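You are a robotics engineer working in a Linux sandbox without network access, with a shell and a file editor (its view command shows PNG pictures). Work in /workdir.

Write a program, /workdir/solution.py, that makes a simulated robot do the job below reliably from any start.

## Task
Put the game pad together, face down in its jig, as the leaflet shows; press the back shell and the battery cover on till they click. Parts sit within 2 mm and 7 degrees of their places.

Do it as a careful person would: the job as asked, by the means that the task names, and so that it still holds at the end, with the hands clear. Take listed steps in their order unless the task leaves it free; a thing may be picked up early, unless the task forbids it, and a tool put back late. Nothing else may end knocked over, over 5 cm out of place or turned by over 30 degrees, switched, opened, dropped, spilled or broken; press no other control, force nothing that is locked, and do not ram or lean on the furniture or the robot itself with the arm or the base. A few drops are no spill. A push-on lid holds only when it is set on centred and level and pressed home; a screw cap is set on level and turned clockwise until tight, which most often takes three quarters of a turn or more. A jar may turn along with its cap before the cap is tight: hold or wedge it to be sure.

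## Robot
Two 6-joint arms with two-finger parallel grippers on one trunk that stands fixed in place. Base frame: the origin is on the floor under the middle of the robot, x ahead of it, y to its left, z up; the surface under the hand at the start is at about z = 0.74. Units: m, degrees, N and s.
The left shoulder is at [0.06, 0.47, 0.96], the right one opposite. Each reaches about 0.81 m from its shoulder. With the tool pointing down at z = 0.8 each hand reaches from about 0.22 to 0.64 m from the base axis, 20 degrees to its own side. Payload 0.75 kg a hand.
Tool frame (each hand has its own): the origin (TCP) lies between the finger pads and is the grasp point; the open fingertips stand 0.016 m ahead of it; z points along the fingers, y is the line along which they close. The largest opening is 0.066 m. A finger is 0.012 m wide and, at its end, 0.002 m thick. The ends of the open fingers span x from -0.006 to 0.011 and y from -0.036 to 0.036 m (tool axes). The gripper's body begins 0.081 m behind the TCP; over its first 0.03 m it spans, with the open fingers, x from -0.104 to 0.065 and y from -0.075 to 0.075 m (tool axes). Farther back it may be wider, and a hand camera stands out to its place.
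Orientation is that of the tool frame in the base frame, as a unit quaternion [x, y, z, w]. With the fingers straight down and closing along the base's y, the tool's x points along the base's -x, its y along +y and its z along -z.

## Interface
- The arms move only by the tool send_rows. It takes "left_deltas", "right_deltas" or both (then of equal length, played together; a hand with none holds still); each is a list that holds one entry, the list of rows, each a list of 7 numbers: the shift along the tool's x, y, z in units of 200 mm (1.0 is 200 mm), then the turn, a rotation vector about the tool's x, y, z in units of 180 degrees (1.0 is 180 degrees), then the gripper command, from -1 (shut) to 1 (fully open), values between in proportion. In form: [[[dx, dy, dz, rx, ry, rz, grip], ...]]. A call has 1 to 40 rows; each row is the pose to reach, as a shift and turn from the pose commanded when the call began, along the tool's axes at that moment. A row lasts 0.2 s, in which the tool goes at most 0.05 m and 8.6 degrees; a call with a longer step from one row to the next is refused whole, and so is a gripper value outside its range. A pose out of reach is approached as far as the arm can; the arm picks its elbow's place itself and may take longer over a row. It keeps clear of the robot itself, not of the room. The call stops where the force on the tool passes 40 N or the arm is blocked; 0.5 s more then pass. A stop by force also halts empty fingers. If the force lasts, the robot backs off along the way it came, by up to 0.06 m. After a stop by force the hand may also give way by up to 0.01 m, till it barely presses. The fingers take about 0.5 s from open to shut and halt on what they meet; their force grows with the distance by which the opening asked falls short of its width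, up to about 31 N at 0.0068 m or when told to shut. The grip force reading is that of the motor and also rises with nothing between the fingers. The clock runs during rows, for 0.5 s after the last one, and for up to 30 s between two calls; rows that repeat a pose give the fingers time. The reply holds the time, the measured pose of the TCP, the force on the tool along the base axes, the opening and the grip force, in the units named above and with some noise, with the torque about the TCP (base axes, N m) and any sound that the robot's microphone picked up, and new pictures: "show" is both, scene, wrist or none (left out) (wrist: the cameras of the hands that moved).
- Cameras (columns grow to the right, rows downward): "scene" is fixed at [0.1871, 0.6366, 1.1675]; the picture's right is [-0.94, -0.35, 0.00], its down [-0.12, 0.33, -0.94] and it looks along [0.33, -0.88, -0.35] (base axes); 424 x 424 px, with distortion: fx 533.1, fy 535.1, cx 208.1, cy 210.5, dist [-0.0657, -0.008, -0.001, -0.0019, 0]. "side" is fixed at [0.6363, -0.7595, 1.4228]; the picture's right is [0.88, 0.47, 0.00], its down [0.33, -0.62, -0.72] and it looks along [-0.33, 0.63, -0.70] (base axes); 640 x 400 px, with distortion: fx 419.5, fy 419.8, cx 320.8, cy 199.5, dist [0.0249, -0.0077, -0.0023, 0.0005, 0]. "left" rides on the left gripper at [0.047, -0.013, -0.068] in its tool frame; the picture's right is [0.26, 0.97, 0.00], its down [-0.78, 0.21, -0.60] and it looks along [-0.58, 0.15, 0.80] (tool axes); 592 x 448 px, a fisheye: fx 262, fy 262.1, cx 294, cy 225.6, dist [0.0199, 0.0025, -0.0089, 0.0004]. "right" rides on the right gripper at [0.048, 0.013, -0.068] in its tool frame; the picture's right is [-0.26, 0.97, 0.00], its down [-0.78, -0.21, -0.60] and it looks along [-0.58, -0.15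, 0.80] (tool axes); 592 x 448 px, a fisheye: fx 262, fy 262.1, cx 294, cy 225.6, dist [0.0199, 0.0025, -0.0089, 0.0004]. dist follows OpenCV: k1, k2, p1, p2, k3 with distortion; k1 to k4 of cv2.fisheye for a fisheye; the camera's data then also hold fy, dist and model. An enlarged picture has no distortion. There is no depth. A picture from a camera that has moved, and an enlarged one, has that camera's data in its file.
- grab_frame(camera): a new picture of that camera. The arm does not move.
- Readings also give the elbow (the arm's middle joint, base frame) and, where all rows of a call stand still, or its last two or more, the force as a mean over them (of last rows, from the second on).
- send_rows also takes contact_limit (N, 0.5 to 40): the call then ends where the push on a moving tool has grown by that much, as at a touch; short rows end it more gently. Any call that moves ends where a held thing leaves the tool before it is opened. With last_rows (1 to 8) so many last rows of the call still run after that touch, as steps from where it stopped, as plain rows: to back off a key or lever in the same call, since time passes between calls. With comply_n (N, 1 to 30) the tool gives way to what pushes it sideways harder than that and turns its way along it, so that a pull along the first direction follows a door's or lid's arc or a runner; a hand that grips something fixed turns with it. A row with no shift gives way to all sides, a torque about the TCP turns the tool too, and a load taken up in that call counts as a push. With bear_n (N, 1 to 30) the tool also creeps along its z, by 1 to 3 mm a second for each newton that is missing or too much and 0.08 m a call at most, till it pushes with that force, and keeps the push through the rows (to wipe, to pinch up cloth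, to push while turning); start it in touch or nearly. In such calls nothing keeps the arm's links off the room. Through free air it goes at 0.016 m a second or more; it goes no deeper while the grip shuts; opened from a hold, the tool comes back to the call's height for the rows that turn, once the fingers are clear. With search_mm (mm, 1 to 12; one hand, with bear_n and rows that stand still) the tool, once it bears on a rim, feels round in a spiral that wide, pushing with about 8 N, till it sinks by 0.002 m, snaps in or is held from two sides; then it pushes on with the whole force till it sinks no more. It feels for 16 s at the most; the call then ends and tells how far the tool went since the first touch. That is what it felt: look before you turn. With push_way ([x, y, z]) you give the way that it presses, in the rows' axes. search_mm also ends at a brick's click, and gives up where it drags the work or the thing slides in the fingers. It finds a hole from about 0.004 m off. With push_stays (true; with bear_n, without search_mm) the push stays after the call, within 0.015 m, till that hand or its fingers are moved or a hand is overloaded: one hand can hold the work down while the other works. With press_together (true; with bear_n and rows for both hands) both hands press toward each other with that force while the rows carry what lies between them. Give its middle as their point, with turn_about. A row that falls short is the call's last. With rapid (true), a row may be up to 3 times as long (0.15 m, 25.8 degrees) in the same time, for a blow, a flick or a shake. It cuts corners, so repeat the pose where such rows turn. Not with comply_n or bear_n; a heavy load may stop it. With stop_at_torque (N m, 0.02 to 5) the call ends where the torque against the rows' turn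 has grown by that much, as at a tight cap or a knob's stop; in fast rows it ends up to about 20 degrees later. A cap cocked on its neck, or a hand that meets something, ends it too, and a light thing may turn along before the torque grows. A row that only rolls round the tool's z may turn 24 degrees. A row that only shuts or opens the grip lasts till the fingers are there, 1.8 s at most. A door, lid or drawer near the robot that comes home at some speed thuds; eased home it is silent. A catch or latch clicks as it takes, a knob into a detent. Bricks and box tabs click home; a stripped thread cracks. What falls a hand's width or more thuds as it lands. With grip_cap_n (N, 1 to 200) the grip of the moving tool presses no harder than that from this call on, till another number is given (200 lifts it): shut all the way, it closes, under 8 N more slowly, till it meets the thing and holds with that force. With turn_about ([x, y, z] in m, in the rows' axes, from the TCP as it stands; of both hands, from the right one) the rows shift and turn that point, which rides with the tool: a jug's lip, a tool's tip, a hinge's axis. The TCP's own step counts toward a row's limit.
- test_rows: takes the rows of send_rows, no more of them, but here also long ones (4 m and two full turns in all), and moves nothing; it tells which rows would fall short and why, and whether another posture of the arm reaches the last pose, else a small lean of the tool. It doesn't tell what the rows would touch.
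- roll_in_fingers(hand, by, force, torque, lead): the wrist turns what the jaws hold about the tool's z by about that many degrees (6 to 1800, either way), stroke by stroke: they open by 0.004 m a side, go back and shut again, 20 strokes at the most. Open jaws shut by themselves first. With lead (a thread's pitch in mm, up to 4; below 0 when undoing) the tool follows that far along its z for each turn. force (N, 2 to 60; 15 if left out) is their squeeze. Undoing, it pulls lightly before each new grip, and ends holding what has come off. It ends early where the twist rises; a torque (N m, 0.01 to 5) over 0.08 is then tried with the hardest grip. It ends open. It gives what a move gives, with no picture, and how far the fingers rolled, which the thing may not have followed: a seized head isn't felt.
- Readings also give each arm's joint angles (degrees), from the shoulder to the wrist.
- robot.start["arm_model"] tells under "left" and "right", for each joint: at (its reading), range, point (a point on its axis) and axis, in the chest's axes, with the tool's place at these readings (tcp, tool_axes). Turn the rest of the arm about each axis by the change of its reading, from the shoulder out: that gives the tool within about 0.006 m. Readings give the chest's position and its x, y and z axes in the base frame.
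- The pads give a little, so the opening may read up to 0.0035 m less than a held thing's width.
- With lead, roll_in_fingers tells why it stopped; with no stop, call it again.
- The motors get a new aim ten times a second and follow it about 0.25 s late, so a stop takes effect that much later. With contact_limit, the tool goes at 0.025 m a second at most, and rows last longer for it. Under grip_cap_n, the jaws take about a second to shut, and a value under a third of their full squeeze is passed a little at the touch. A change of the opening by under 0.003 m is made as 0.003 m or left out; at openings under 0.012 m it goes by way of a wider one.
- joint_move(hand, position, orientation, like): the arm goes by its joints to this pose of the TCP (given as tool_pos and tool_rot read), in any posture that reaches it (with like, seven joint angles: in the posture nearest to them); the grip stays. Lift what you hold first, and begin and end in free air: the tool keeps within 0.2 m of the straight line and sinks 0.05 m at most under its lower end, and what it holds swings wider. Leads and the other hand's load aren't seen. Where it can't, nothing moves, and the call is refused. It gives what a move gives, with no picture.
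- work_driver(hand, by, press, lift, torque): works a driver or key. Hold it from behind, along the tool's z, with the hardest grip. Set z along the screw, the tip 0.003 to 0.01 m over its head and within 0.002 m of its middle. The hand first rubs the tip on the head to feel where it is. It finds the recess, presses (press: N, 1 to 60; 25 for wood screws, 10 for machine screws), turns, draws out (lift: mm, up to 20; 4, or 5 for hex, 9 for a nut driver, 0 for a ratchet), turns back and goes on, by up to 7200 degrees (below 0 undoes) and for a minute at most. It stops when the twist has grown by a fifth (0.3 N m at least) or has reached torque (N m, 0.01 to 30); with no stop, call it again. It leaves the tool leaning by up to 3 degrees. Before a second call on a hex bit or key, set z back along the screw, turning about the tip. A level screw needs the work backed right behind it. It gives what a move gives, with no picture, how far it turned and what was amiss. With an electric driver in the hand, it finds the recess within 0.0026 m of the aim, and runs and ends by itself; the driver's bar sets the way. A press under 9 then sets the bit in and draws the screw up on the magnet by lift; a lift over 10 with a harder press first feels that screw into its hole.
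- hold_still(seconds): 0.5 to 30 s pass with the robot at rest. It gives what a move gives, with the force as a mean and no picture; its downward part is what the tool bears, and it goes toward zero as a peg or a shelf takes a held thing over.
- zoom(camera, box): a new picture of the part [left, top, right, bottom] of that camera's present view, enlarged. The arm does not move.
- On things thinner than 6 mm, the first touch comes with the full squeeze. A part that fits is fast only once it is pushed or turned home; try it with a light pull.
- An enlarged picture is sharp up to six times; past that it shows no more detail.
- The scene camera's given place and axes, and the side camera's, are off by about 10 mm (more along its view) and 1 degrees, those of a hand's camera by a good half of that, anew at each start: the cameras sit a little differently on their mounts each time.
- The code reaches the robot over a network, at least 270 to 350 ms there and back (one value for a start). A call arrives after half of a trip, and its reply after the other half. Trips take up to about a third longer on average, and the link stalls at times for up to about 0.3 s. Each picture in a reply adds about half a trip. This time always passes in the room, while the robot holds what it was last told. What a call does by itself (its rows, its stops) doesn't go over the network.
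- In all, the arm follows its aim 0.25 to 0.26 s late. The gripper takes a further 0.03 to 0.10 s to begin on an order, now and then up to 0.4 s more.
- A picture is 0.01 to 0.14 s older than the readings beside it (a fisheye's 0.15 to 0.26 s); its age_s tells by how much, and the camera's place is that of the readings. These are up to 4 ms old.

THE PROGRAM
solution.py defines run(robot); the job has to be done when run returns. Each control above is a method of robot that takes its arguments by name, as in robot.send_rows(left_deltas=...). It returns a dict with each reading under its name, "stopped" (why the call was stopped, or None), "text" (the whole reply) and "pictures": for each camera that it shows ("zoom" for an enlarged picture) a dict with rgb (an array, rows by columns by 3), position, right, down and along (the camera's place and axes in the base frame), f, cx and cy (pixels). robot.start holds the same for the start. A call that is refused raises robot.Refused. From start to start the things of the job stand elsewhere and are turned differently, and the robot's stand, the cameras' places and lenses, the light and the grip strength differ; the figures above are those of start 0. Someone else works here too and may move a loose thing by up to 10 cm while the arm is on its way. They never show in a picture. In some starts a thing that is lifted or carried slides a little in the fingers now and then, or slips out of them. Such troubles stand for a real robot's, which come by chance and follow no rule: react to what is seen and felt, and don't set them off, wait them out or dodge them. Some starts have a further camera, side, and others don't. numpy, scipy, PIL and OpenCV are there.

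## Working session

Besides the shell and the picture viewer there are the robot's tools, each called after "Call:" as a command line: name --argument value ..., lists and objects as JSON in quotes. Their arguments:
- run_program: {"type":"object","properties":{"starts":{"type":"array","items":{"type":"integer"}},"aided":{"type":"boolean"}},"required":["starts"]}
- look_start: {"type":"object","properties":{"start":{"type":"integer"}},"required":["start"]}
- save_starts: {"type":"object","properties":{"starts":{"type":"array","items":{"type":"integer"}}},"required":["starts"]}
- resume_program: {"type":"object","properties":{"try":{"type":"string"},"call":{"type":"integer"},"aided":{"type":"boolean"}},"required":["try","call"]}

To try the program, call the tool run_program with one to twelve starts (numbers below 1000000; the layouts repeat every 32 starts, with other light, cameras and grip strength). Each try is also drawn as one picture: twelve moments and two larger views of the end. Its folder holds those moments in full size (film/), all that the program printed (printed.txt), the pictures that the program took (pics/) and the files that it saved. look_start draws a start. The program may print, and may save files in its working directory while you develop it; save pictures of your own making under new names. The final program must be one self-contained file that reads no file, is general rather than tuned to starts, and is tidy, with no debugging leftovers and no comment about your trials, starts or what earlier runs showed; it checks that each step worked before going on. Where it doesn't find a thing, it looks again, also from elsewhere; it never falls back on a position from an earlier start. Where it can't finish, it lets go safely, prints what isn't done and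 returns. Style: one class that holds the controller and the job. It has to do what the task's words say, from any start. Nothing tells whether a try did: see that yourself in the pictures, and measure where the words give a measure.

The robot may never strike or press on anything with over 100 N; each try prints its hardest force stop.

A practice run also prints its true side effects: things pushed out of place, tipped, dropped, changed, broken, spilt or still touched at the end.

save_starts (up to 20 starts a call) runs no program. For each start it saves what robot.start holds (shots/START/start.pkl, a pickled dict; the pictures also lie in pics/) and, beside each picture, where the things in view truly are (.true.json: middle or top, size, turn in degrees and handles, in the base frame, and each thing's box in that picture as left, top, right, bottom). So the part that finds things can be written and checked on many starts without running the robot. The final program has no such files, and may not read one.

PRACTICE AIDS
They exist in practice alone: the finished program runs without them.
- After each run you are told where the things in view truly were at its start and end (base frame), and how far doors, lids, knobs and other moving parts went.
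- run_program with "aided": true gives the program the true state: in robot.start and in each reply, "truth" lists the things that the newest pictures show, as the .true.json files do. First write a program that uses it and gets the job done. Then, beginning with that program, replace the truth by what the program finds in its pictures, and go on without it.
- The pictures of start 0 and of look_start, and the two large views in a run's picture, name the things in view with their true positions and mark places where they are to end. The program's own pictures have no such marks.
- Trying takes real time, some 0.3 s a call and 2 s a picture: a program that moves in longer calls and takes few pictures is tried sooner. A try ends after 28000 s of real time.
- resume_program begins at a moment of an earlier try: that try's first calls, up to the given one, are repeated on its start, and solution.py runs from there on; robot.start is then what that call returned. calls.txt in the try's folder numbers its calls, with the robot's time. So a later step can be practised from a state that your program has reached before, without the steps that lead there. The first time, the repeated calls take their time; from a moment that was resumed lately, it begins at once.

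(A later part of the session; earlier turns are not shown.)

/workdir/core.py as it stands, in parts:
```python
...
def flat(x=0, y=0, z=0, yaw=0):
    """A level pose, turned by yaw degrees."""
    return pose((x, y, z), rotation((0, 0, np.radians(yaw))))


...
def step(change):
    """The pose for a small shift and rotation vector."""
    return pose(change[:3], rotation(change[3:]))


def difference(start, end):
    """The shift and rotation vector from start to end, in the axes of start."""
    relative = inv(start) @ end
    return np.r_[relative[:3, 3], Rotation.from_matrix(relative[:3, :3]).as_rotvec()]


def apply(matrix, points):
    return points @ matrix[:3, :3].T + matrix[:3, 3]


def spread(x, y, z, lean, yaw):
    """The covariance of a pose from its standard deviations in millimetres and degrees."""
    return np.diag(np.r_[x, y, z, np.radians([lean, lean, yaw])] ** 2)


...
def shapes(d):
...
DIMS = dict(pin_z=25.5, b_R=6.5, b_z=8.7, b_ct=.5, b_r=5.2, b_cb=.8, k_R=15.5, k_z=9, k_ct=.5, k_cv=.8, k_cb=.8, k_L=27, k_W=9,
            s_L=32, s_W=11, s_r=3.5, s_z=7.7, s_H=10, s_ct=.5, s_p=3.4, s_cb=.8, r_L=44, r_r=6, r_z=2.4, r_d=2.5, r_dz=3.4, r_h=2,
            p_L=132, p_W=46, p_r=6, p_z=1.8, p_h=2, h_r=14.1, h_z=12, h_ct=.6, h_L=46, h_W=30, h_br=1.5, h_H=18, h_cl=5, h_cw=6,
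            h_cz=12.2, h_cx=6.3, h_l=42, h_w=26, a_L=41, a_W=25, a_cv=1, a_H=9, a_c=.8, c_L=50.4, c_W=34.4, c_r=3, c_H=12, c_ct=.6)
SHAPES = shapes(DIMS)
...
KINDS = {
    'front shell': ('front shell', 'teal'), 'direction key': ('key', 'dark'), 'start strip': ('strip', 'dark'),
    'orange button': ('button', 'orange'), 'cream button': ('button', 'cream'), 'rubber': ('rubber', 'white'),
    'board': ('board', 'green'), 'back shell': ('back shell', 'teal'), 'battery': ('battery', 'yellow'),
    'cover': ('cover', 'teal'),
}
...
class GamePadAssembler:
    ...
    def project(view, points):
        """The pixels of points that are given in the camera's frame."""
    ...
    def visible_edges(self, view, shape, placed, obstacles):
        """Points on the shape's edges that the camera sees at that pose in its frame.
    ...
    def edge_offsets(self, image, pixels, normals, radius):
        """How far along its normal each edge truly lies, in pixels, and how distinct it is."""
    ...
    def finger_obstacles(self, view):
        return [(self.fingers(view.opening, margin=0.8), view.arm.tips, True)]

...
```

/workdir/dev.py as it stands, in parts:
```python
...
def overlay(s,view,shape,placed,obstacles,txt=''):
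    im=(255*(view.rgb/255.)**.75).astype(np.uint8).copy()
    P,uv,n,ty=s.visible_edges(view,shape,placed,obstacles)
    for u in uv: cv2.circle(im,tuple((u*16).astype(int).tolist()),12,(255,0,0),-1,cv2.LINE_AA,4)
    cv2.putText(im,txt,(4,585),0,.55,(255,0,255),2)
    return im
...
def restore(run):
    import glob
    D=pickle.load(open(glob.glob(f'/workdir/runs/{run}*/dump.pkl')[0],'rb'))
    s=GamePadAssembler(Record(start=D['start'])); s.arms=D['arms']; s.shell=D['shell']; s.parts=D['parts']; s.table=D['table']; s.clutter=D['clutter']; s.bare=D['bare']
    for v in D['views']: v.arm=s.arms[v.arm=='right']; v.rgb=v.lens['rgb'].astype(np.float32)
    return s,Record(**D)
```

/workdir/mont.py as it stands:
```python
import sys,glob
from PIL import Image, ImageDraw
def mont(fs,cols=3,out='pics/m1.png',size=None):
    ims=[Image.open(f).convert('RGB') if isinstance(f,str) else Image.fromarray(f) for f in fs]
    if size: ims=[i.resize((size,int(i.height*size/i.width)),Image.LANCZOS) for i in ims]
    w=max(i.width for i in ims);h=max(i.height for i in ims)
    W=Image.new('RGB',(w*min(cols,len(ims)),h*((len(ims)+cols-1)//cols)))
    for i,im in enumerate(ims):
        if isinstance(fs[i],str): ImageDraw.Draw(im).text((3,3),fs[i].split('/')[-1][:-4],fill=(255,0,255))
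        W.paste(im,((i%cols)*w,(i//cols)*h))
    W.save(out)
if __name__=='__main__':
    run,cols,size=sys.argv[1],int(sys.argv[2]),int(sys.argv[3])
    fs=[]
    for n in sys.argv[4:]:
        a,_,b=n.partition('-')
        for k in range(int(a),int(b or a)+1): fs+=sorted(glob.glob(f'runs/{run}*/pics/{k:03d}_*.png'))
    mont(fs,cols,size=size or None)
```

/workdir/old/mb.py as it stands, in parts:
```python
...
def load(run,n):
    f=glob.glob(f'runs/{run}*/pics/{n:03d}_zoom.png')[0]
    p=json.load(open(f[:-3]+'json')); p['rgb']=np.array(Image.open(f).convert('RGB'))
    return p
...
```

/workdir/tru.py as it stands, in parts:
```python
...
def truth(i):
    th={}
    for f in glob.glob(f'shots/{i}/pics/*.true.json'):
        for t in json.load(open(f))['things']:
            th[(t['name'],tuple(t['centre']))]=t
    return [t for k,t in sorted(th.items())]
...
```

```bash
cd /workdir && cat dev.py fm.py solution.py t2.py tru.py; ls runs runs/014* | head -50
```

```text
import sys,pickle,time,os
sys.path.insert(0,'/workdir')
from core import *
import core
np.set_printoptions(linewidth=200,suppress=True,precision=2)
def overlay(s,view,shape,placed,obstacles,txt=''):
    im=(255*(view.rgb/255.)**.75).astype(np.uint8).copy()
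    P,uv,n,ty=s.visible_edges(view,shape,placed,obstacles)
    for u in uv: cv2.circle(im,tuple((u*16).astype(int).tolist()),12,(255,0,0),-1,cv2.LINE_AA,4)
    cv2.putText(im,txt,(4,585),0,.55,(255,0,255),2)
    return im
class Dev(GamePadAssembler):
    def __init__(s,robot):
        s.out=open('log.txt','w'); s.nfit=0; s.fits=[]; s.t=0; os.makedirs('f',exist_ok=True); s.views=[]; s.npic=0
        super().__init__(robot)
    def log(s,*a): print(f'{s.t:6.1f}',*a,file=s.out,flush=True)
    def read(s,arm,reply): s.t=reply['time_s']; s.reply=reply; super().read(arm,reply)
    def photograph(s,arm,points=None):
        v=super().photograph(arm,points); v.n=s.npic; s.npic+=1
        s.views.append(Record(arm=arm.name,q=v.q,opening=v.opening,lens=v.lens,n=v.n)); return v
    def send(s,arm,aims,**o):
        r=super().send(arm,aims,**o)
        if r['stopped']: s.log('STOP',r['stopped'])
        snd=[l for l in r['text'].split('\n') if 'sound' in l.lower() or 'click' in l.lower() or 'thud' in l.lower()]
        if snd: s.log('SOUND',snd)
        return r
    def move(s,arm,*w,**k):
        r=super().move(arm,*w,**k); h=s.hand_pose(arm); d=difference(w[-1],h)
        s.log('  mv',arm.name[0],w[-1][:3,3].round(0),'err',h[:3,3]-w[-1][:3,3],np.degrees(d[3:]),'F',r[arm.name+'_ft_force'],'rch',int(s.reach(arm,h)))
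        return r
    def fit(s,view,shape,colour,guess,cov,obstacles=(),turns=(0,)):
        r=super().fit(view,shape,colour,guess,cov,obstacles,turns); d=difference(guess,r.pose)
        name=([k for k,v in SHAPES.items() if v is shape]+['fingers'])[0]
        s.log(f'fit{s.nfit} v{view.n}',name,f'm{r.match:.2f} t{r.tone:.2f}','d',d[:3],np.degrees(d[3:]))
        cv2.imwrite(f'f/{s.nfit:03d}.jpg',overlay(s,view,shape,r.pose,obstacles,f'{s.nfit} {name} m{r.match:.2f} t{r.tone:.2f}')[...,::-1])
        s.fits.append(Record(n=view.n,name=name,colour=colour,guess=guess,cov=cov,obstacles=obstacles,turns=turns,r=r,camera=s.camera_pose(view.arm,view.q))); s.nfit+=1
        return r
    def solve_calibration(s):
        super().solve_calibration()
        res=np.array([difference(s.shell.pose,s.camera_pose(a,q)@x) for a,q,x in s.sightings]); res[:,3:]*=57.3
        s.log('cal',s.shell.pose[:3,3],'rms',np.sqrt((res**2).mean(0)))
    def dump(s):
        st={k:v for k,v in s.robot.start.items()}
        pickle.dump(dict(start=st,arms=s.arms,views=s.views,fits=s.fits,shell=s.shell,parts=s.parts,table=s.table,clutter=s.clutter,bare=getattr(s,'bare',None),extra=getattr(s,'extra',None)),open('dump.pkl','wb'))
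def restore(run):
    import glob
    D=pickle.load(open(glob.glob(f'/workdir/runs/{run}*/dump.pkl')[0],'rb'))
    s=GamePadAssembler(Record(start=D['start'])); s.arms=D['arms']; s.shell=D['shell']; s.parts=D['parts']; s.table=D['table']; s.clutter=D['clutter']; s.bare=D['bare']
    for v in D['views']: v.arm=s.arms[v.arm=='right']; v.rgb=v.lens['rgb'].astype(np.float32)
    return s,Record(**D)
import sys,glob
from mont import mont
run,cols,size=sys.argv[1],int(sys.argv[2]),int(sys.argv[3]); fs=[]
for n in sys.argv[4:]:
    a,_,b=n.partition('-')
    for k in range(int(a),int(b or a)+1): fs+=glob.glob(f'runs/{run}*/f/{k:03d}.jpg')
mont(fs,cols,size=size or None)
import sys
sys.path.insert(0,'/workdir')
from dev import *
def run(robot):
    s=Dev(robot); s.extra=[]
    try:
        s.prepare()
        for p in s.parts: s.log(p.kind,p.pose[:3,3],p.doubt)
        done=set()
        for p in s.parts:
            if p.kind in done: continue
            done.add(p.kind); c=apply(p.pose,np.array([0,0,p.shape.size[2]]))
            arm=min(s.arms,key=lambda a:norm(c-a.shoulder)); 
            for a in s.arms:
                if a is not arm and abs(s.hand_pose(a)[1,3])<300: s.park(a)
            az=np.degrees(s.bearings(arm,p.pose)[0]); first=True
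            for turn,tilt,up in [(0,10,45),(0,10,10),(60,30,25),(-60,30,25),(-60,0,25),(70,0,25),(0,35,15)]:
                up+=30*(p.shape.size[0]>100)
                h=downward(c+[0,0,up],az+turn,tilt)
                if not np.isfinite(s.strain(arm,h)): continue
                body=apply(h,np.array([(x,y,-97) for x in (-104,65) for y in (-75,75)]))
                ij=np.clip(body[:,:2]-MAP_CORNER,0,np.array(MAP_SIZE)-1).astype(int)
                if (s.clutter[ij[:,0],ij[:,1]]>body[:,2]-s.table+15).any(): continue
                s.travel(arm,h,50)
                v=s.photograph(arm,apply(p.pose,s.corners(p.shape,8 if first else 3))); cam=s.camera_pose(arm,v.q)
                yaws={'direction key':range(0,90,15),'rubber':(0,90),'board':(0,180)}.get(p.kind,[0]) if first else [0]
                r=max((s.fit(v,p.shape,p.colour,inv(cam)@p.pose@flat(yaw=y),spread(3,3,1,.4,6) if first else spread(1,1,.7,.3,1),s.finger_obstacles(v)) for y in yaws),key=lambda r:r.support)
                q=cam@r.pose; s.extra.append((p.kind,v.n,r.pose,cam))
                if first: p.pose=flat(q[0,3],q[1,3],p.pose[2,3],np.degrees(np.arctan2(q[1,0],q[0,0])))
                first=False
    finally: s.dump()
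from dev import *
from mont import mont
ims=[];OUT=[]
for run in ('014_start0','014_start2'):
    s,D=restore(run); first={}
    for kind,n,p,cam in D.extra:
        if (run,kind) in (('014_start2','cover'),) or (run=='014_start0' and n>=60): continue
        part=[q for q in s.parts if q.kind==kind][0]; v=D.views[n]; sh=SHAPES[KINDS[kind][0]]
        turns={'direction key':range(0,90,6),'rubber':(0,90),'board':(0,180)}.get(kind,[0])
        t=time.time(); r=s.fit(v,sh,part.colour,inv(cam)@part.pose,spread(2,2,1,.4,4),s.finger_obstacles(v),turns); t=time.time()-t
        w=cam@r.pose; print(kind,n,f'm{r.match:.2f} t{r.tone:.2f} s{r.support:.0f}',w[:3,3],round(np.degrees(np.arctan2(w[1,0],w[0,0])),1),round(t,2))
        OUT.append((run,kind,n,r.pose,cam))
        if kind=='direction key': ims.append(overlay(s,v,sh,r.pose,s.finger_obstacles(v)))
pickle.dump(OUT,open('old/poses.pkl','wb')); mont(ims,4,size=450)
import pickle,json,glob
def truth(i):
    th={}
    for f in glob.glob(f'shots/{i}/pics/*.true.json'):
        for t in json.load(open(f))['things']:
            th[(t['name'],tuple(t['centre']))]=t
    return [t for k,t in sorted(th.items())]
def start(i):
    return pickle.load(open(f'shots/{i}/start.pkl','rb'))
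runs:
002_start0
003_start0
004_start0
005_start0
006_start0
007_start0
007_start3
008_start0
009_start0
010_start0
011_start0
012_start0
013_start0
014_start0
014_start2

runs/014_start0:
calls.txt
dump.pkl
f
film
film.png
log.txt
pics
printed.txt
solution.py

runs/014_start2:
calls.txt
dump.pkl
f
film
film.png
log.txt
pics
printed.txt
solution.py
```

View /workdir/runs/014_start0/film.png

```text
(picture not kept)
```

```bash
cd /workdir && python t2.py && python - <<'E'
from tru import *
for t in truth(0): print({k:v for k,v in t.items() if k!='box'})
E
```

```text
cream button 24 m0.87 t1.00 s55 [341.45 -79.81 741.08] -40.1 0.06
cream button 25 m0.66 t1.00 s25 [341.83 -79.85 740.9 ] -40.4 0.05
cream button 26 m0.88 t1.00 s53 [341.86 -79.38 741.5 ] -42.8 0.05
cream button 27 m0.71 t1.00 s30 [341.77 -80.41 740.  ] -42.6 0.05
orange button 28 m0.92 t1.00 s62 [ 442.3  -267.42  742.37] -45.2 0.05
orange button 29 m0.83 t1.00 s52 [ 442.26 -267.66  741.8 ] -44.7 0.05
orange button 30 m0.96 t0.92 s64 [ 442.82 -267.07  742.02] -46.1 0.05
orange button 31 m0.97 t1.00 s65 [ 442.31 -268.76  742.34] -45.9 0.05
direction key 32 m0.93 t1.00 s128 [ 444.73 -336.47  741.36] -42.1 0.21
direction key 33 m0.93 t0.98 s131 [ 444.87 -336.94  741.43] -9.8 0.21
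direction key 34 m0.97 t1.00 s133 [ 445.31 -336.62  741.43] -52.5 0.2
direction key 35 m0.96 t1.00 s131 [ 444.31 -337.4   741.37] -18.0 0.21
cover 36 m0.94 t1.00 s177 [ 344.78 -277.17  740.02] -60.0 0.06
cover 37 m0.92 t1.00 s164 [ 344.71 -277.24  740.22] -60.0 0.06
cover 38 m0.91 t1.00 s160 [ 345.48 -277.24  739.81] -60.0 0.06
cover 39 m0.90 t1.00 s160 [ 344.88 -277.61  740.52] -59.9 0.06
battery 40 m0.99 t1.00 s176 [ 361.96 -415.57  740.89] 23.6 0.05
battery 41 m0.99 t1.00 s177 [ 362.42 -415.5   740.51] 23.6 0.06
battery 42 m0.98 t1.00 s174 [ 362.42 -416.08  740.37] 23.5 0.05
battery 43 m1.00 t1.00 s180 [ 361.11 -415.88  740.64] 23.5 0.05
start strip 44 m0.88 t1.00 s90 [297.85   8.82 741.59] 22.8 0.06
start strip 45 m0.74 t1.00 s59 [297.67   9.01 741.73] 22.8 0.06
start strip 46 m0.92 t1.00 s98 [297.96   8.78 741.55] 22.7 0.06
start strip 47 m0.79 t1.00 s78 [297.52   8.83 741.81] 22.7 0.06
start strip 48 m0.80 t1.00 s62 [297.58   8.61 741.7 ] 22.7 0.06
start strip 49 m0.92 t1.00 s87 [297.88   9.22 741.59] 22.6 0.05
rubber 50 m0.86 t0.97 s218 [491.31 122.45 753.9 ] -27.2 0.09
rubber 51 m0.80 t0.97 s184 [491.11 122.37 754.14] -27.2 0.09
rubber 52 m0.86 t0.72 s218 [491.29 122.56 754.31] -27.2 0.13
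rubber 53 m0.90 t0.74 s242 [490.67 122.45 754.1 ] -27.2 0.1
rubber 54 m0.81 t0.95 s190 [491.15 121.97 754.11] -27.3 0.09
rubber 55 m0.80 t0.93 s185 [491.15 122.64 753.73] -27.2 0.09
board 56 m0.96 t1.00 s220 [529.03  60.94 753.74] -117.0 0.08
board 57 m1.00 t1.00 s248 [528.27  60.46 753.67] -117.2 0.08
board 58 m1.00 t1.00 s259 [528.42  60.56 753.82] -117.1 0.08
back shell 59 m0.73 t1.00 s284 [ 558.24 -348.54  741.85] 77.9 0.11
battery 24 m1.00 t1.00 s179 [361.57 127.04 739.63] 73.9 0.05
battery 25 m0.97 t1.00 s171 [361.74 127.16 739.74] 73.9 0.06
battery 26 m0.97 t1.00 s166 [361.5  125.67 739.37] 73.9 0.05
battery 27 m0.99 t1.00 s177 [360.36 127.07 739.88] 73.9 0.06
direction key 28 m0.98 t1.00 s135 [342.68 -74.66 740.2 ] -54.8 0.19
direction key 29 m0.95 t1.00 s132 [342.7  -74.69 740.59] -40.4 0.21
direction key 30 m0.95 t1.00 s125 [342.93 -74.74 740.63] -19.4 0.19
direction key 31 m0.97 t1.00 s130 [342.89 -74.39 740.35] -63.5 0.2
orange button 32 m0.89 t1.00 s58 [ 398.26 -106.97  741.28] -47.3 0.04
orange button 33 m0.85 t1.00 s56 [ 398.11 -107.02  741.19] -47.3 0.05
orange button 34 m0.85 t1.00 s60 [ 398.91 -106.51  740.73] -45.7 0.05
orange button 35 m0.89 t0.95 s66 [ 398.17 -106.31  741.06] -43.4 0.05
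orange button 36 m0.90 t0.51 s57 [ 398.26 -106.55  741.43] -45.7 0.05
orange button 37 m0.93 t1.00 s60 [ 398.44 -106.97  741.56] -46.6 0.04
cream button 38 m0.91 t1.00 s58 [395.44  32.66 741.1 ] -44.0 0.04
cream button 39 m0.74 t1.00 s37 [395.72  32.38 740.6 ] -42.6 0.05
cream button 40 m0.71 t1.00 s33 [395.27  32.8  740.4 ] -44.5 0.04
cream button 41 m0.77 t1.00 s44 [395.41  31.12 740.24] -44.3 0.05
cream button 42 m0.82 t1.00 s45 [395.68  31.48 740.83] -44.9 0.04
cream button 43 m0.78 t1.00 s38 [394.28  32.58 741.06] -41.6 0.04
rubber 44 m0.87 t0.97 s226 [474.12 145.74 754.18] 7.0 0.09
rubber 45 m0.77 t0.97 s164 [475.18 144.88 754.39] 7.0 0.09
rubber 46 m0.83 t0.72 s204 [473.16 145.67 754.6 ] 6.9 0.09
rubber 47 m0.86 t0.74 s222 [474.72 144.73 754.47] 7.0 0.09
rubber 48 m0.82 t0.90 s194 [474.42 145.05 754.35] 7.0 0.09
rubber 49 m0.81 t0.95 s187 [473.27 145.95 753.69] 7.0 0.09
back shell 50 m0.82 t1.00 s392 [ 403.81 -242.23  741.09] -10.7 0.11
back shell 51 m0.70 t1.00 s238 [ 403.91 -242.09  741.35] -10.7 0.11
back shell 52 m0.88 t1.00 s477 [ 403.71 -242.45  741.41] -11.0 0.11
back shell 53 m0.88 t1.00 s457 [ 403.89 -242.36  741.28] -10.8 0.11
board 54 m0.98 t1.00 s245 [530.04 191.17 753.59] -83.1 0.08
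board 55 m0.96 t1.00 s221 [530.22 191.37 753.6 ] -83.1 0.08
board 56 m0.99 t0.99 s255 [529.32 191.46 753.85] -83.0 0.08
board 57 m1.00 t1.00 s227 [530.19 189.98 753.87] -83.0 0.08
board 58 m1.00 t1.00 s258 [530.02 190.49 753.82] -83.0 0.08
board 59 m1.00 t1.00 s252 [528.82 191.12 754.13] -83.0 0.08
board 60 m0.97 t1.00 s245 [530.21 192.01 753.75] -82.9 0.08
start strip 65 m0.82 t1.00 s92 [600.76  85.5  741.22] 66.4 0.06
{'name': 'alcohol bottle', 'centre': [0.375, -0.532, 0.783], 'size': [0.034, 0.034, 0.086], 'yaw': -80.0, 'tilt': 0, 'foot_top_z': [0.74, 0.826]}
{'name': 'back shell', 'centre': [0.558, -0.349, 0.749], 'size': [0.146, 0.058, 0.018], 'yaw': 78.0, 'tilt': 0, 'foot_top_z': [0.74, 0.758]}
{'name': 'battery cover', 'centre': [0.345, -0.277, 0.746], 'size': [0.05, 0.034, 0.012], 'yaw': -60.0, 'tilt': 0, 'foot_top_z': [0.74, 0.752]}
{'name': 'battery pack', 'centre': [0.362, -0.416, 0.744], 'size': [0.041, 0.025, 0.009], 'yaw': 24.0, 'tilt': 0, 'foot_top_z': [0.74, 0.749]}
{'name': 'contact rubber', 'centre': [0.457, 0.054, 0.756], 'size': [0.044, 0.044, 0.004], 'yaw': -117.0, 'tilt': 0, 'foot_top_z': [0.754, 0.758]}
{'name': 'contact rubber', 'centre': [0.492, 0.122, 0.756], 'size': [0.044, 0.044, 0.004], 'yaw': -117.0, 'tilt': 0, 'foot_top_z': [0.754, 0.758]}
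{'name': 'cream pad button', 'centre': [0.342, -0.079, 0.746], 'size': [0.013, 0.013, 0.012], 'yaw': -178.0, 'tilt': 0, 'foot_top_z': [0.74, 0.751]}
{'name': 'cream pad button', 'centre': [0.396, -0.19, 0.746], 'size': [0.013, 0.013, 0.012], 'yaw': 77.0, 'tilt': 0, 'foot_top_z': [0.74, 0.751]}
{'name': 'direction key', 'centre': [0.445, -0.337, 0.746], 'size': [0.031, 0.031, 0.012], 'yaw': -120.0, 'tilt': 0, 'foot_top_z': [0.74, 0.751]}
{'name': 'front shell', 'centre': [0.475, -0.15, 0.759], 'size': [0.146, 0.058, 0.018], 'yaw': -90.0, 'tilt': 0, 'foot_top_z': [0.75, 0.768]}
{'name': 'orange pad button', 'centre': [0.392, -0.101, 0.746], 'size': [0.013, 0.013, 0.012], 'yaw': 5.0, 'tilt': 0, 'foot_top_z': [0.74, 0.751]}
{'name': 'orange pad button', 'centre': [0.443, -0.268, 0.746], 'size': [0.013, 0.013, 0.012], 'yaw': 130.0, 'tilt': 0, 'foot_top_z': [0.74, 0.751]}
{'name': 'pad circuit board', 'centre': [0.529, 0.06, 0.758], 'size': [0.132, 0.046, 0.007], 'yaw': -117.0, 'tilt': 0, 'foot_top_z': [0.754, 0.761]}
{'name': 'polish bottle', 'centre': [0.3, -0.532, 0.776], 'size': [0.031, 0.031, 0.072], 'yaw': -95.0, 'tilt': 0, 'foot_top_z': [0.74, 0.812]}
{'name': 'ribbed rest', 'centre': [0.502, 0.074, 0.747], 'size': [0.156, 0.124, 0.014], 'yaw': -117.0, 'tilt': 0, 'foot_top_z': [0.74, 0.754]}
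{'name': 'start key strip', 'centre': [0.298, 0.009, 0.745], 'size': [0.032, 0.011, 0.01], 'yaw': 23.0, 'tilt': 0, 'foot_top_z': [0.74, 0.75]}
```

```bash
cd /workdir && cat mont.py && cat > t3.py <<'E'
from dev import *
from mont import mont
P=pickle.load(open('old/poses.pkl','rb')); R={r:restore(r) for r in ('014_start0','014_start2')}
ims=[]
for run,kind,n,p,cam in P:
    if kind not in sys.argv[2:]: continue
    s,D=R[run]; v=D.views[n]; sh=SHAPES[KINDS[kind][0]]
    im=(255*(v.rgb/255.)**float(sys.argv[1])).astype(np.uint8).copy(); cv2.putText(im,f'{run[-1]} {n}',(4,585),0,.7,(255,0,255),2); ims.append(im)
mont(ims[:12],4,size=450)
E
python t3.py 0.5 "direction key"
```

```text
import sys,glob
from PIL import Image, ImageDraw
def mont(fs,cols=3,out='pics/m1.png',size=None):
    ims=[Image.open(f).convert('RGB') if isinstance(f,str) else Image.fromarray(f) for f in fs]
    if size: ims=[i.resize((size,int(i.height*size/i.width)),Image.LANCZOS) for i in ims]
    w=max(i.width for i in ims);h=max(i.height for i in ims)
    W=Image.new('RGB',(w*min(cols,len(ims)),h*((len(ims)+cols-1)//cols)))
    for i,im in enumerate(ims):
        if isinstance(fs[i],str): ImageDraw.Draw(im).text((3,3),fs[i].split('/')[-1][:-4],fill=(255,0,255))
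        W.paste(im,((i%cols)*w,(i//cols)*h))
    W.save(out)
if __name__=='__main__':
    run,cols,size=sys.argv[1],int(sys.argv[2]),int(sys.argv[3])
    fs=[]
    for n in sys.argv[4:]:
        a,_,b=n.partition('-')
        for k in range(int(a),int(b or a)+1): fs+=sorted(glob.glob(f'runs/{run}*/pics/{k:03d}_*.png'))
    mont(fs,cols,size=size or None)
```

View /workdir/pics/m1.png

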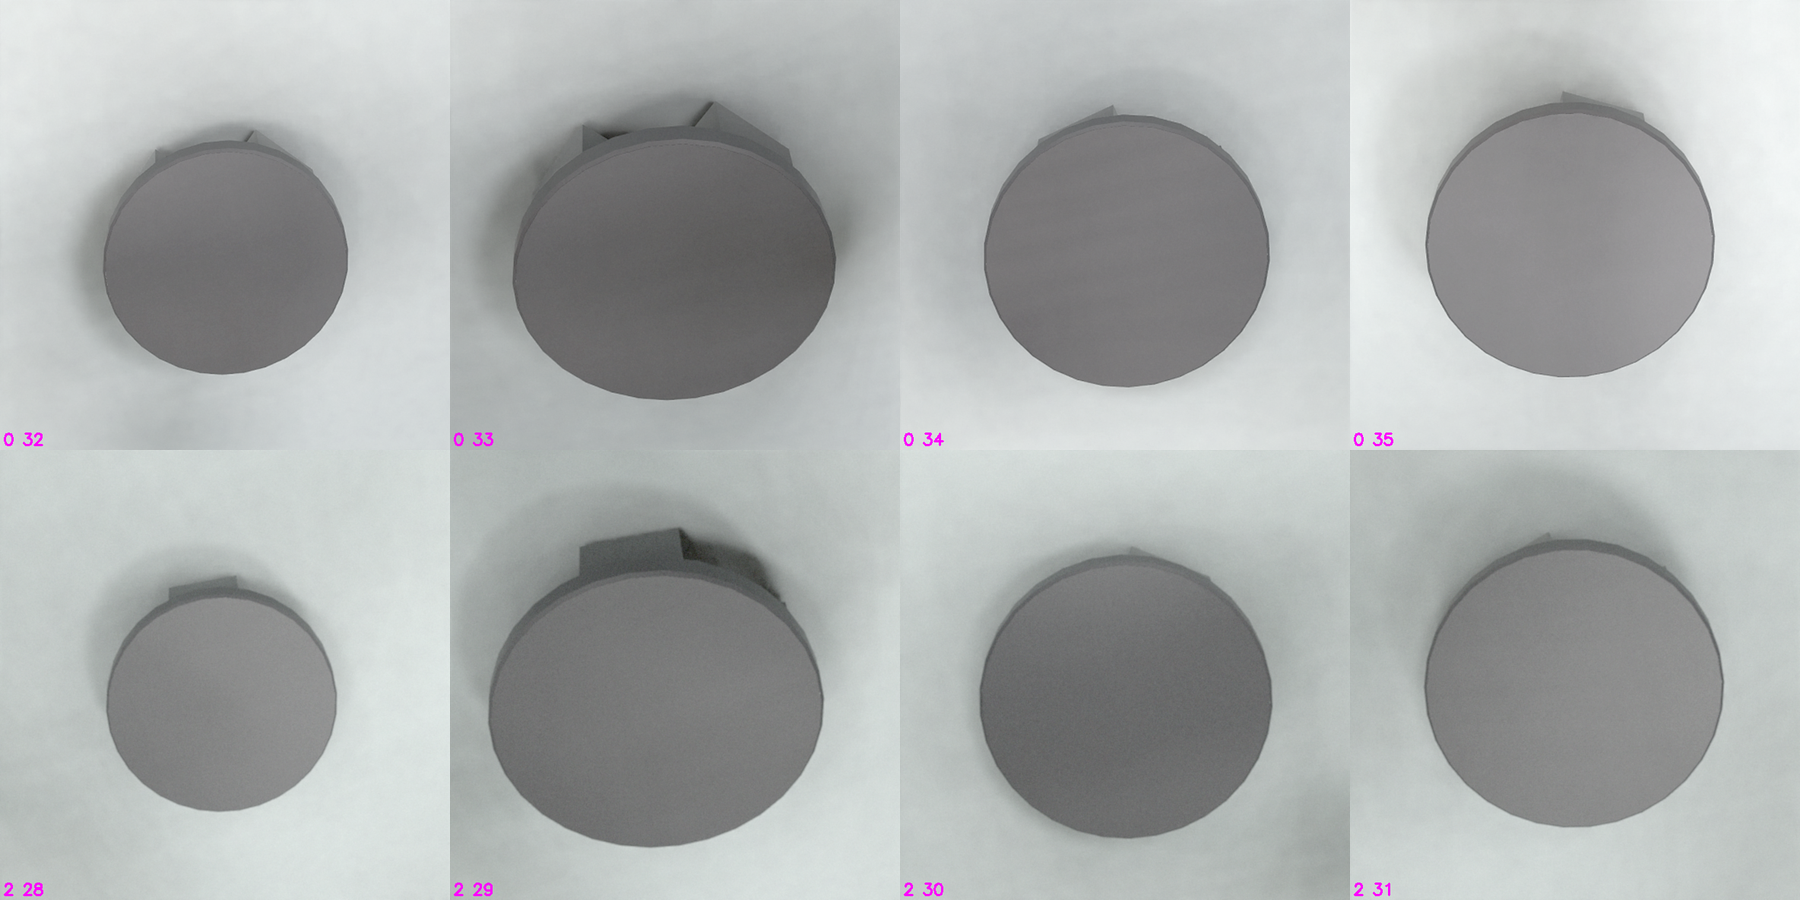

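```bash
cd /workdir && cat > bundle.py <<'E'
from dev import *
from mont import mont
from tru import truth
from scipy.spatial import cKDTree
P=pickle.load(open('old/poses.pkl','rb')); R={r:restore(r) for r in ('014_start0','014_start2')}
name=sys.argv[1]; keys=sys.argv[2].split(','); d=dict(DIMS)
for a in sys.argv[3:]:
    k,v=a.split('='); d[k]=float(v)
V=[]
for run,kind,n,p,cam in P:
    if KINDS[kind][0]!=name or kind=='cream button': continue
    s,D=R[run]; w=cam@p; yaw=np.degrees(np.arctan2(w[1,0],w[0,0]))
    if name=='key': yaw=[t['yaw'] for t in truth(int(run[-1])) if t['name']==kind][0]
    g=inv(cam)@flat(w[0,3],w[1,3],s.table+(14 if name in('rubber','board') else 0),yaw)
    v=D.views[n]; V.append(Record(s=s,v=v,g=g,p=g.copy(),im=cv2.GaussianBlur(np.sqrt(v.rgb/v.rgb.mean()*30000),(0,0),.8),ob=s.finger_obstacles(v)))
prior=inv(spread(1.5,1.5,.25,.15,1)); d0=dict(d)
for it,rad in enumerate([1.2,1.2,.8,.8,.5,.5,.35,.3,.3,.3]):
    sh=shapes(d)[name]; alt=[shapes({**d,k:d[k]+.03})[name] for k in keys]; K=len(keys); N=K+6*len(V)
    Js=[];os_=[];ws=[];ns=[]
    for i,o in enumerate(V):
        s=o.s; s.SPACING=.5; pts,px,nr,ty=s.visible_edges(o.v,sh,o.p,o.ob)
        reach=np.maximum(rad*o.v.lens['f']/apply(o.p,pts)[:,2],2.5); off,st=s.edge_offsets(o.im,px,nr,reach)
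        J=np.zeros((len(pts),N))
        J[:,K+6*i:K+6*i+6]=np.transpose([((s.project(o.v,apply(o.p@step(c),pts))-px)*nr).sum(1) for c in np.eye(6)*1e-4])*1e4
        s.SPACING=.1; _,p0,n0,_=s.visible_edges(o.v,sh,o.p,[])
        def dist(p,n): j=cKDTree(np.c_[p,n*3]).query(np.c_[px,nr*3])[1]; return ((p[j]-px)*n[j]).sum(1)
        b=dist(p0,n0)
        for k,a in enumerate(alt):
            _,p1,n1,_=s.visible_edges(o.v,a,o.p,[]); J[:,k]=np.clip((dist(p1,n1)-b)/.03,-25,25)
        Js.append(J);os_.append(off);ws.append(st*min(1,100/len(pts)));ns.append(np.maximum(reach/5,.7))
    J,off,st,noise=np.vstack(Js),np.concatenate(os_),np.concatenate(ws),np.concatenate(ns)
    H=np.zeros((N,N)); g=np.zeros(N); H[:K,:K]=np.eye(K)/.7**2; g[:K]=[(d[k]-d0[k])/.7**2 for k in keys]
    for i,o in enumerate(V): a=K+6*i; H[a:a+6,a:a+6]=prior; g[a:a+6]=prior@difference(o.g,o.p)
    x=np.zeros(N)
    for soft in (4,2,1,1,1):
        m=(off-J@x)/noise; w=st/(1+(m/soft)**2)/noise**2; x=np.linalg.solve((J.T*w)@J+H,J.T@(w*off)-g)
    for k,c in zip(keys,x): d[k]=max(d[k]+np.clip(c,-.5,.5),.05)
    for i,o in enumerate(V): o.p=o.p@step(x[K+6*i:K+6*i+6])
sd=np.sqrt(np.diag(inv((J.T*w)@J+H)))
print(name,'match',((st>.3*st.max())&(abs(m)<1.5)).mean().round(3),' '.join(f'{k}={d[k]:.2f}({e:.2f})' for k,e in zip(keys,sd)))
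print('dz',np.array([difference(o.g,o.p)[2] for o in V]),'dyaw',np.array([difference(o.g,o.p)[5]*57.3 for o in V]))
sh=shapes(d)[name]
for o in V: o.s.SPACING=.8
mont([overlay(o.s,o.v,sh,o.p,o.ob) for o in V[:6]],3)
E
python bundle.py key k_R,k_z,k_ct,k_cv,k_cb,k_L,k_W
```

```text
key match 0.967 k_R=15.55(0.02) k_z=8.43(0.12) k_ct=0.73(0.12) k_cv=0.09(0.04) k_cb=0.92(0.10) k_L=27.14(0.05) k_W=9.12(0.04)
dz [ 0.3   0.55  0.41  0.39 -0.7  -0.21 -0.23 -0.51] dyaw [-0.61 -0.66 -0.49 -0.74  0.71  0.62  0.47  0.6 ]
```

View /workdir/pics/m1.png

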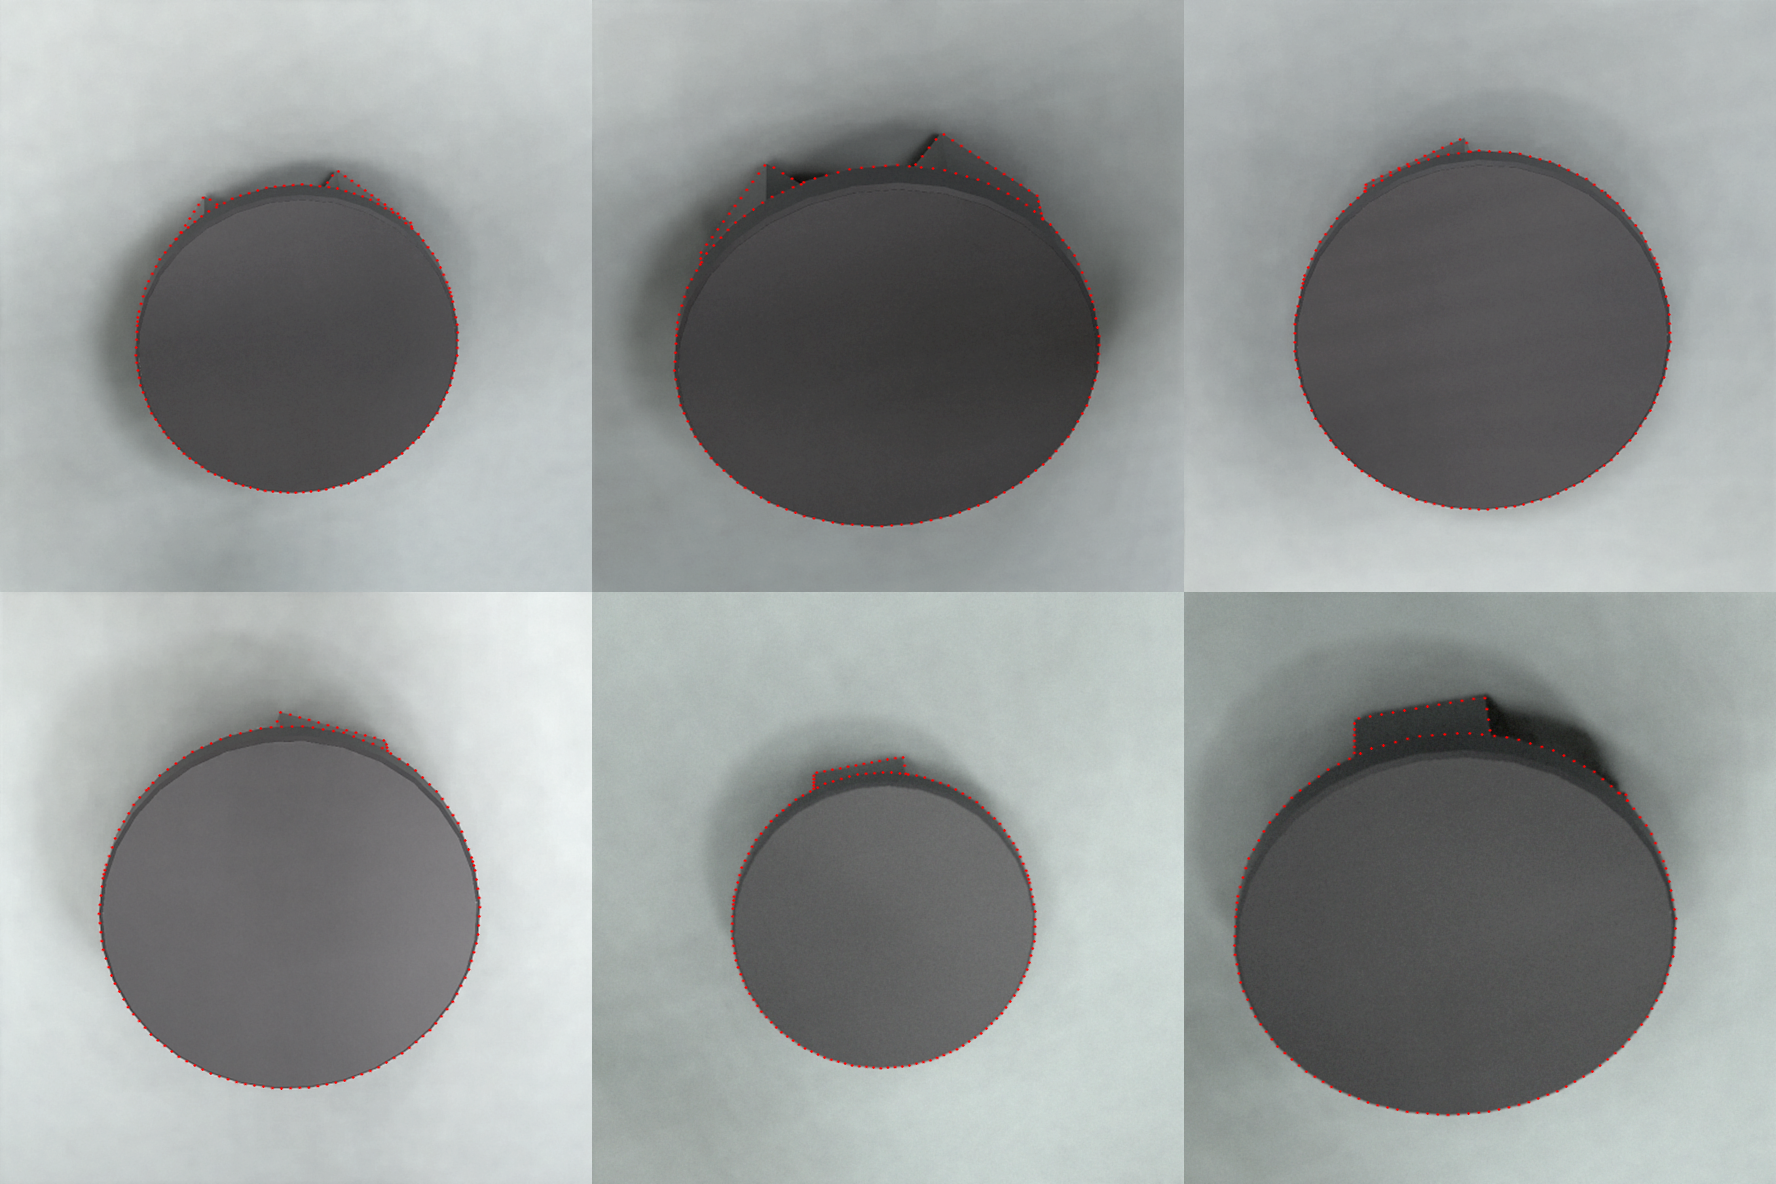

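```bash
cd /workdir && python bundle.py button b_R,b_z,b_ct,b_r,b_cb && cp pics/m1.png pics/m2.png && python bundle.py strip s_L,s_W,s_r,s_z,s_H,s_ct,s_p,s_cb && python -c "
from mont import mont
from PIL import Image
a=Image.open('pics/m2.png');b=Image.open('pics/m1.png');W=Image.new('RGB',(a.width,1184));W.paste(a.crop((0,0,a.width,592)),(0,0));W.paste(b.crop((0,0,a.width,592)),(0,592));W.save('pics/m1.png')"
```

```text
button match 0.94 b_R=6.58(0.01) b_z=8.72(0.11) b_ct=0.45(0.11) b_r=5.27(0.01) b_cb=1.25(0.12)
dz [ 0.29  0.15  0.21  0.49 -0.3  -0.29 -0.34 -0.18 -0.1  -0.1 ] dyaw [ 0.01  0.21 -0.01 -0.15 -0.02  0.16 -0.23 -0.21  0.3  -0.11]
strip match 0.927 s_L=31.90(0.04) s_W=10.85(0.02) s_r=3.05(0.03) s_z=8.20(0.13) s_H=10.43(0.15) s_ct=0.21(0.09) s_p=3.57(0.01) s_cb=0.62(0.15)
dz [ 0.1   0.07  0.31  0.13  0.36 -0.88 -0.2 ] dyaw [-0.06 -0.07 -0.09  0.07 -0.02  0.11  0.  ]
```

View /workdir/pics/m1.png

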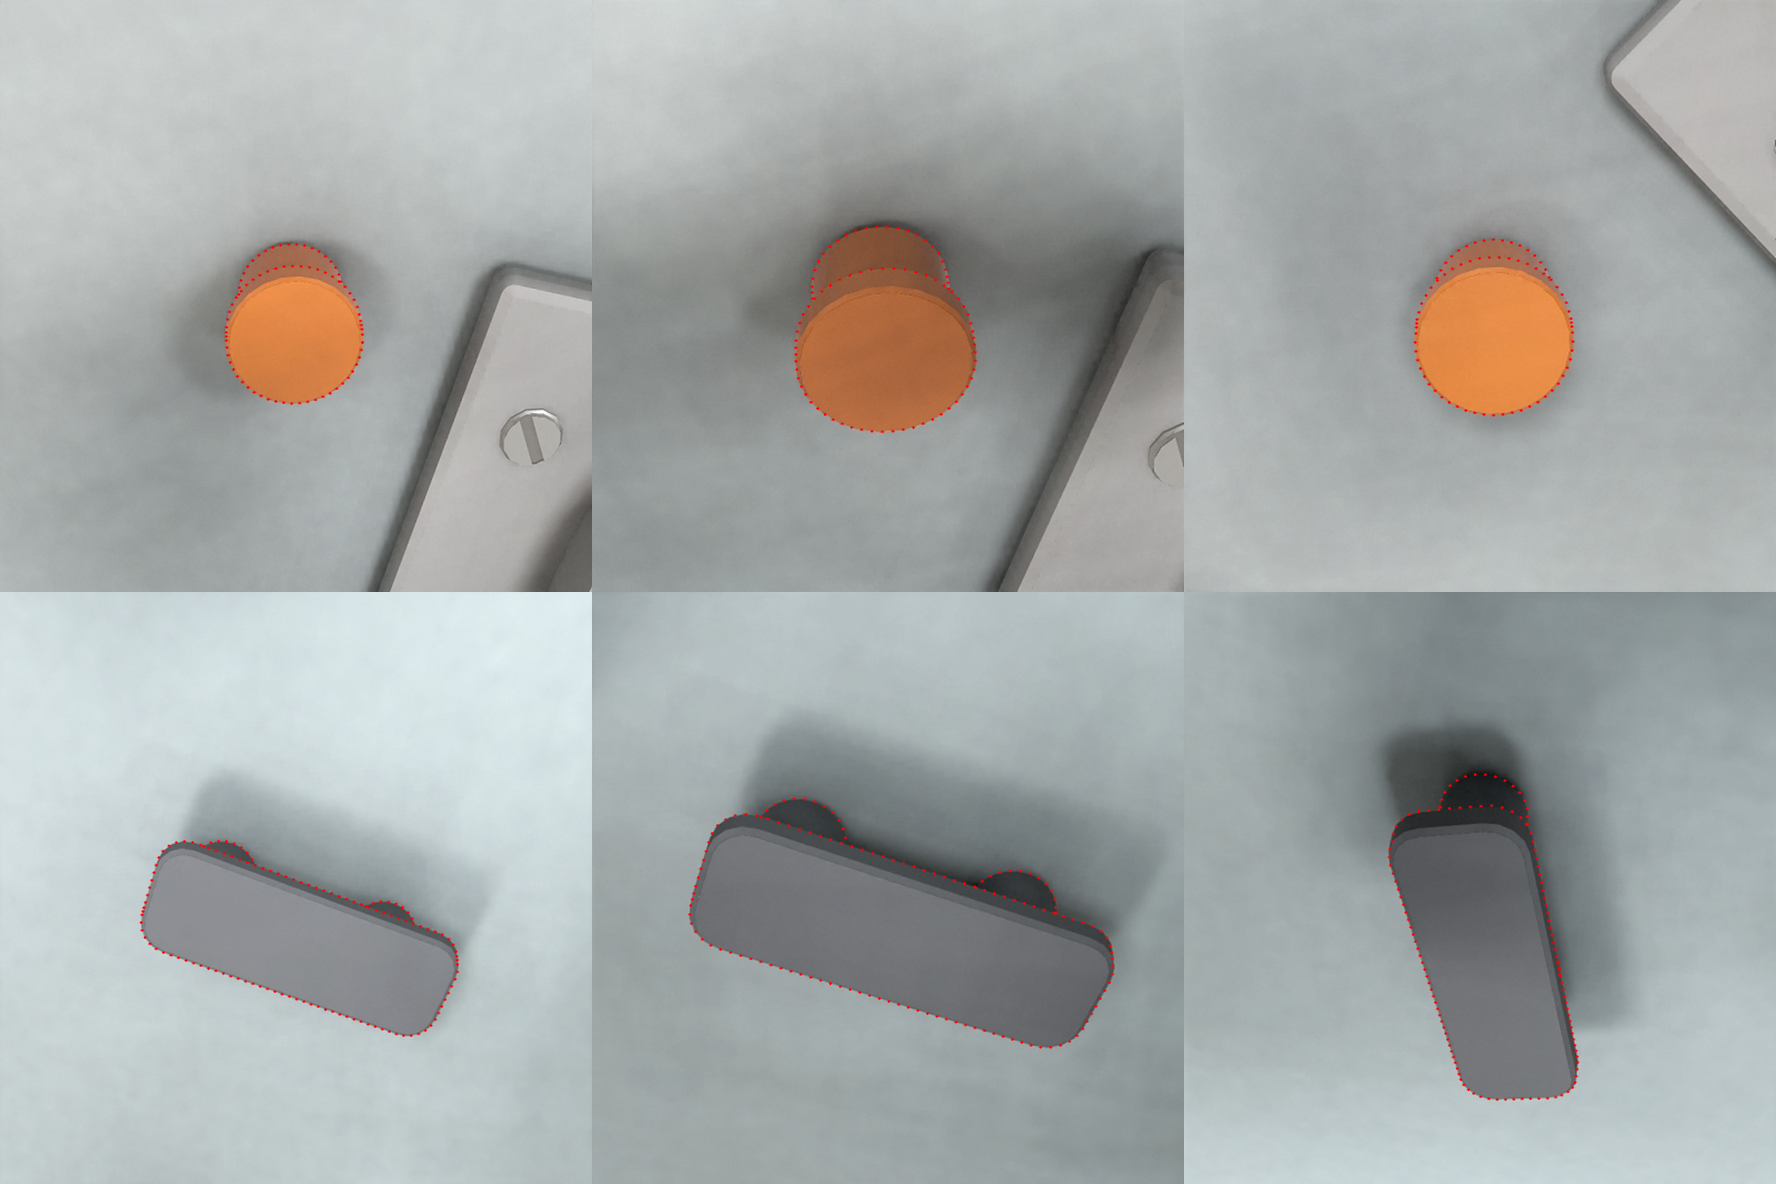

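```bash
cd /workdir && cat > two.py <<'E'
from PIL import Image
import sys
ims=[Image.open(f) for f in sys.argv[1:]];W=Image.new('RGB',(1776,592*len(ims)))
for i,a in enumerate(ims): W.paste(a.crop((0,0,1776,592)),(0,592*i))
W.save('pics/m1.png')
E
python bundle.py battery a_L,a_W,a_cv,a_H,a_c && cp pics/m1.png pics/m4.png;  python bundle.py cover c_L,c_W,c_r,c_H,c_ct && cp pics/m1.png pics/m5.png; python bundle.py board p_L,p_W,p_r,p_z,p_h && cp pics/m1.png pics/m3.png; python bundle.py rubber r_L,r_r,r_z,r_d,r_dz,r_h && cp pics/m1.png pics/m2.png && python bundle.py "back shell" h_r,h_z,h_ct,h_L,h_W,h_br,h_H,h_cl,h_cw,h_cz,h_cx,h_l,h_w && python two.py pics/m2.png pics/m1.png
```

```text
battery match 0.982 a_L=40.73(0.08) a_W=24.77(0.05) a_cv=0.92(0.02) a_H=8.92(0.42) a_c=0.63(0.22)
dz [ 0.72  0.19  0.15  0.46 -0.38 -0.48 -0.56 -0.14] dyaw [ 0.   -0.05  0.03  0.03 -0.04 -0.01  0.06 -0.01]
cover match 0.992 c_L=50.30(0.06) c_W=34.26(0.05) c_r=2.57(0.05) c_H=11.84(0.48) c_ct=0.78(0.48)
dz [-0.14 -0.07 -0.24  0.42] dyaw [ 0.06  0.08  0.02 -0.03]
board match 0.993 p_L=132.17(0.06) p_W=45.89(0.03) p_r=6.03(0.08) p_z=0.62(0.06) p_h=1.96(0.01)
dz [0.31 0.28 0.08 0.05 0.11 0.18 0.4  0.21 0.51 0.04] dyaw [-0.12  0.04 -0.06  0.06  0.06  0.01 -0.    0.01  0.   -0.16]
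rubber match 0.955 r_L=43.91(0.02) r_r=5.11(0.03) r_z=2.46(0.03) r_d=2.62(0.01) r_dz=3.25(0.02) r_h=2.02(0.01)
dz [-0.76 -0.55 -0.46 -0.69 -0.49 -0.92 -0.31  0.16 -0.07 -0.2  -0.26 -0.81] dyaw [-0.01 -0.   -0.02  0.02  0.03  0.   -0.03 -0.13  0.01 -0.03  0.    0.02]
back shell match 0.967 h_r=14.11(0.13) h_z=13.64(0.22) h_ct=0.24(0.21) h_L=46.08(0.09) h_W=29.81(0.08) h_br=2.01(0.21) h_H=17.86(0.13) h_cl=5.13(0.10) h_cw=6.15(0.11) h_cz=13.84(0.17) h_cx=6.52(0.05) h_l=41.98(0.07) h_w=25.93(0.06)
dz [ 0.48 -0.13 -0.13  0.04  0.01] dyaw [-0.01  0.03  0.03  0.1  -0.03]
```

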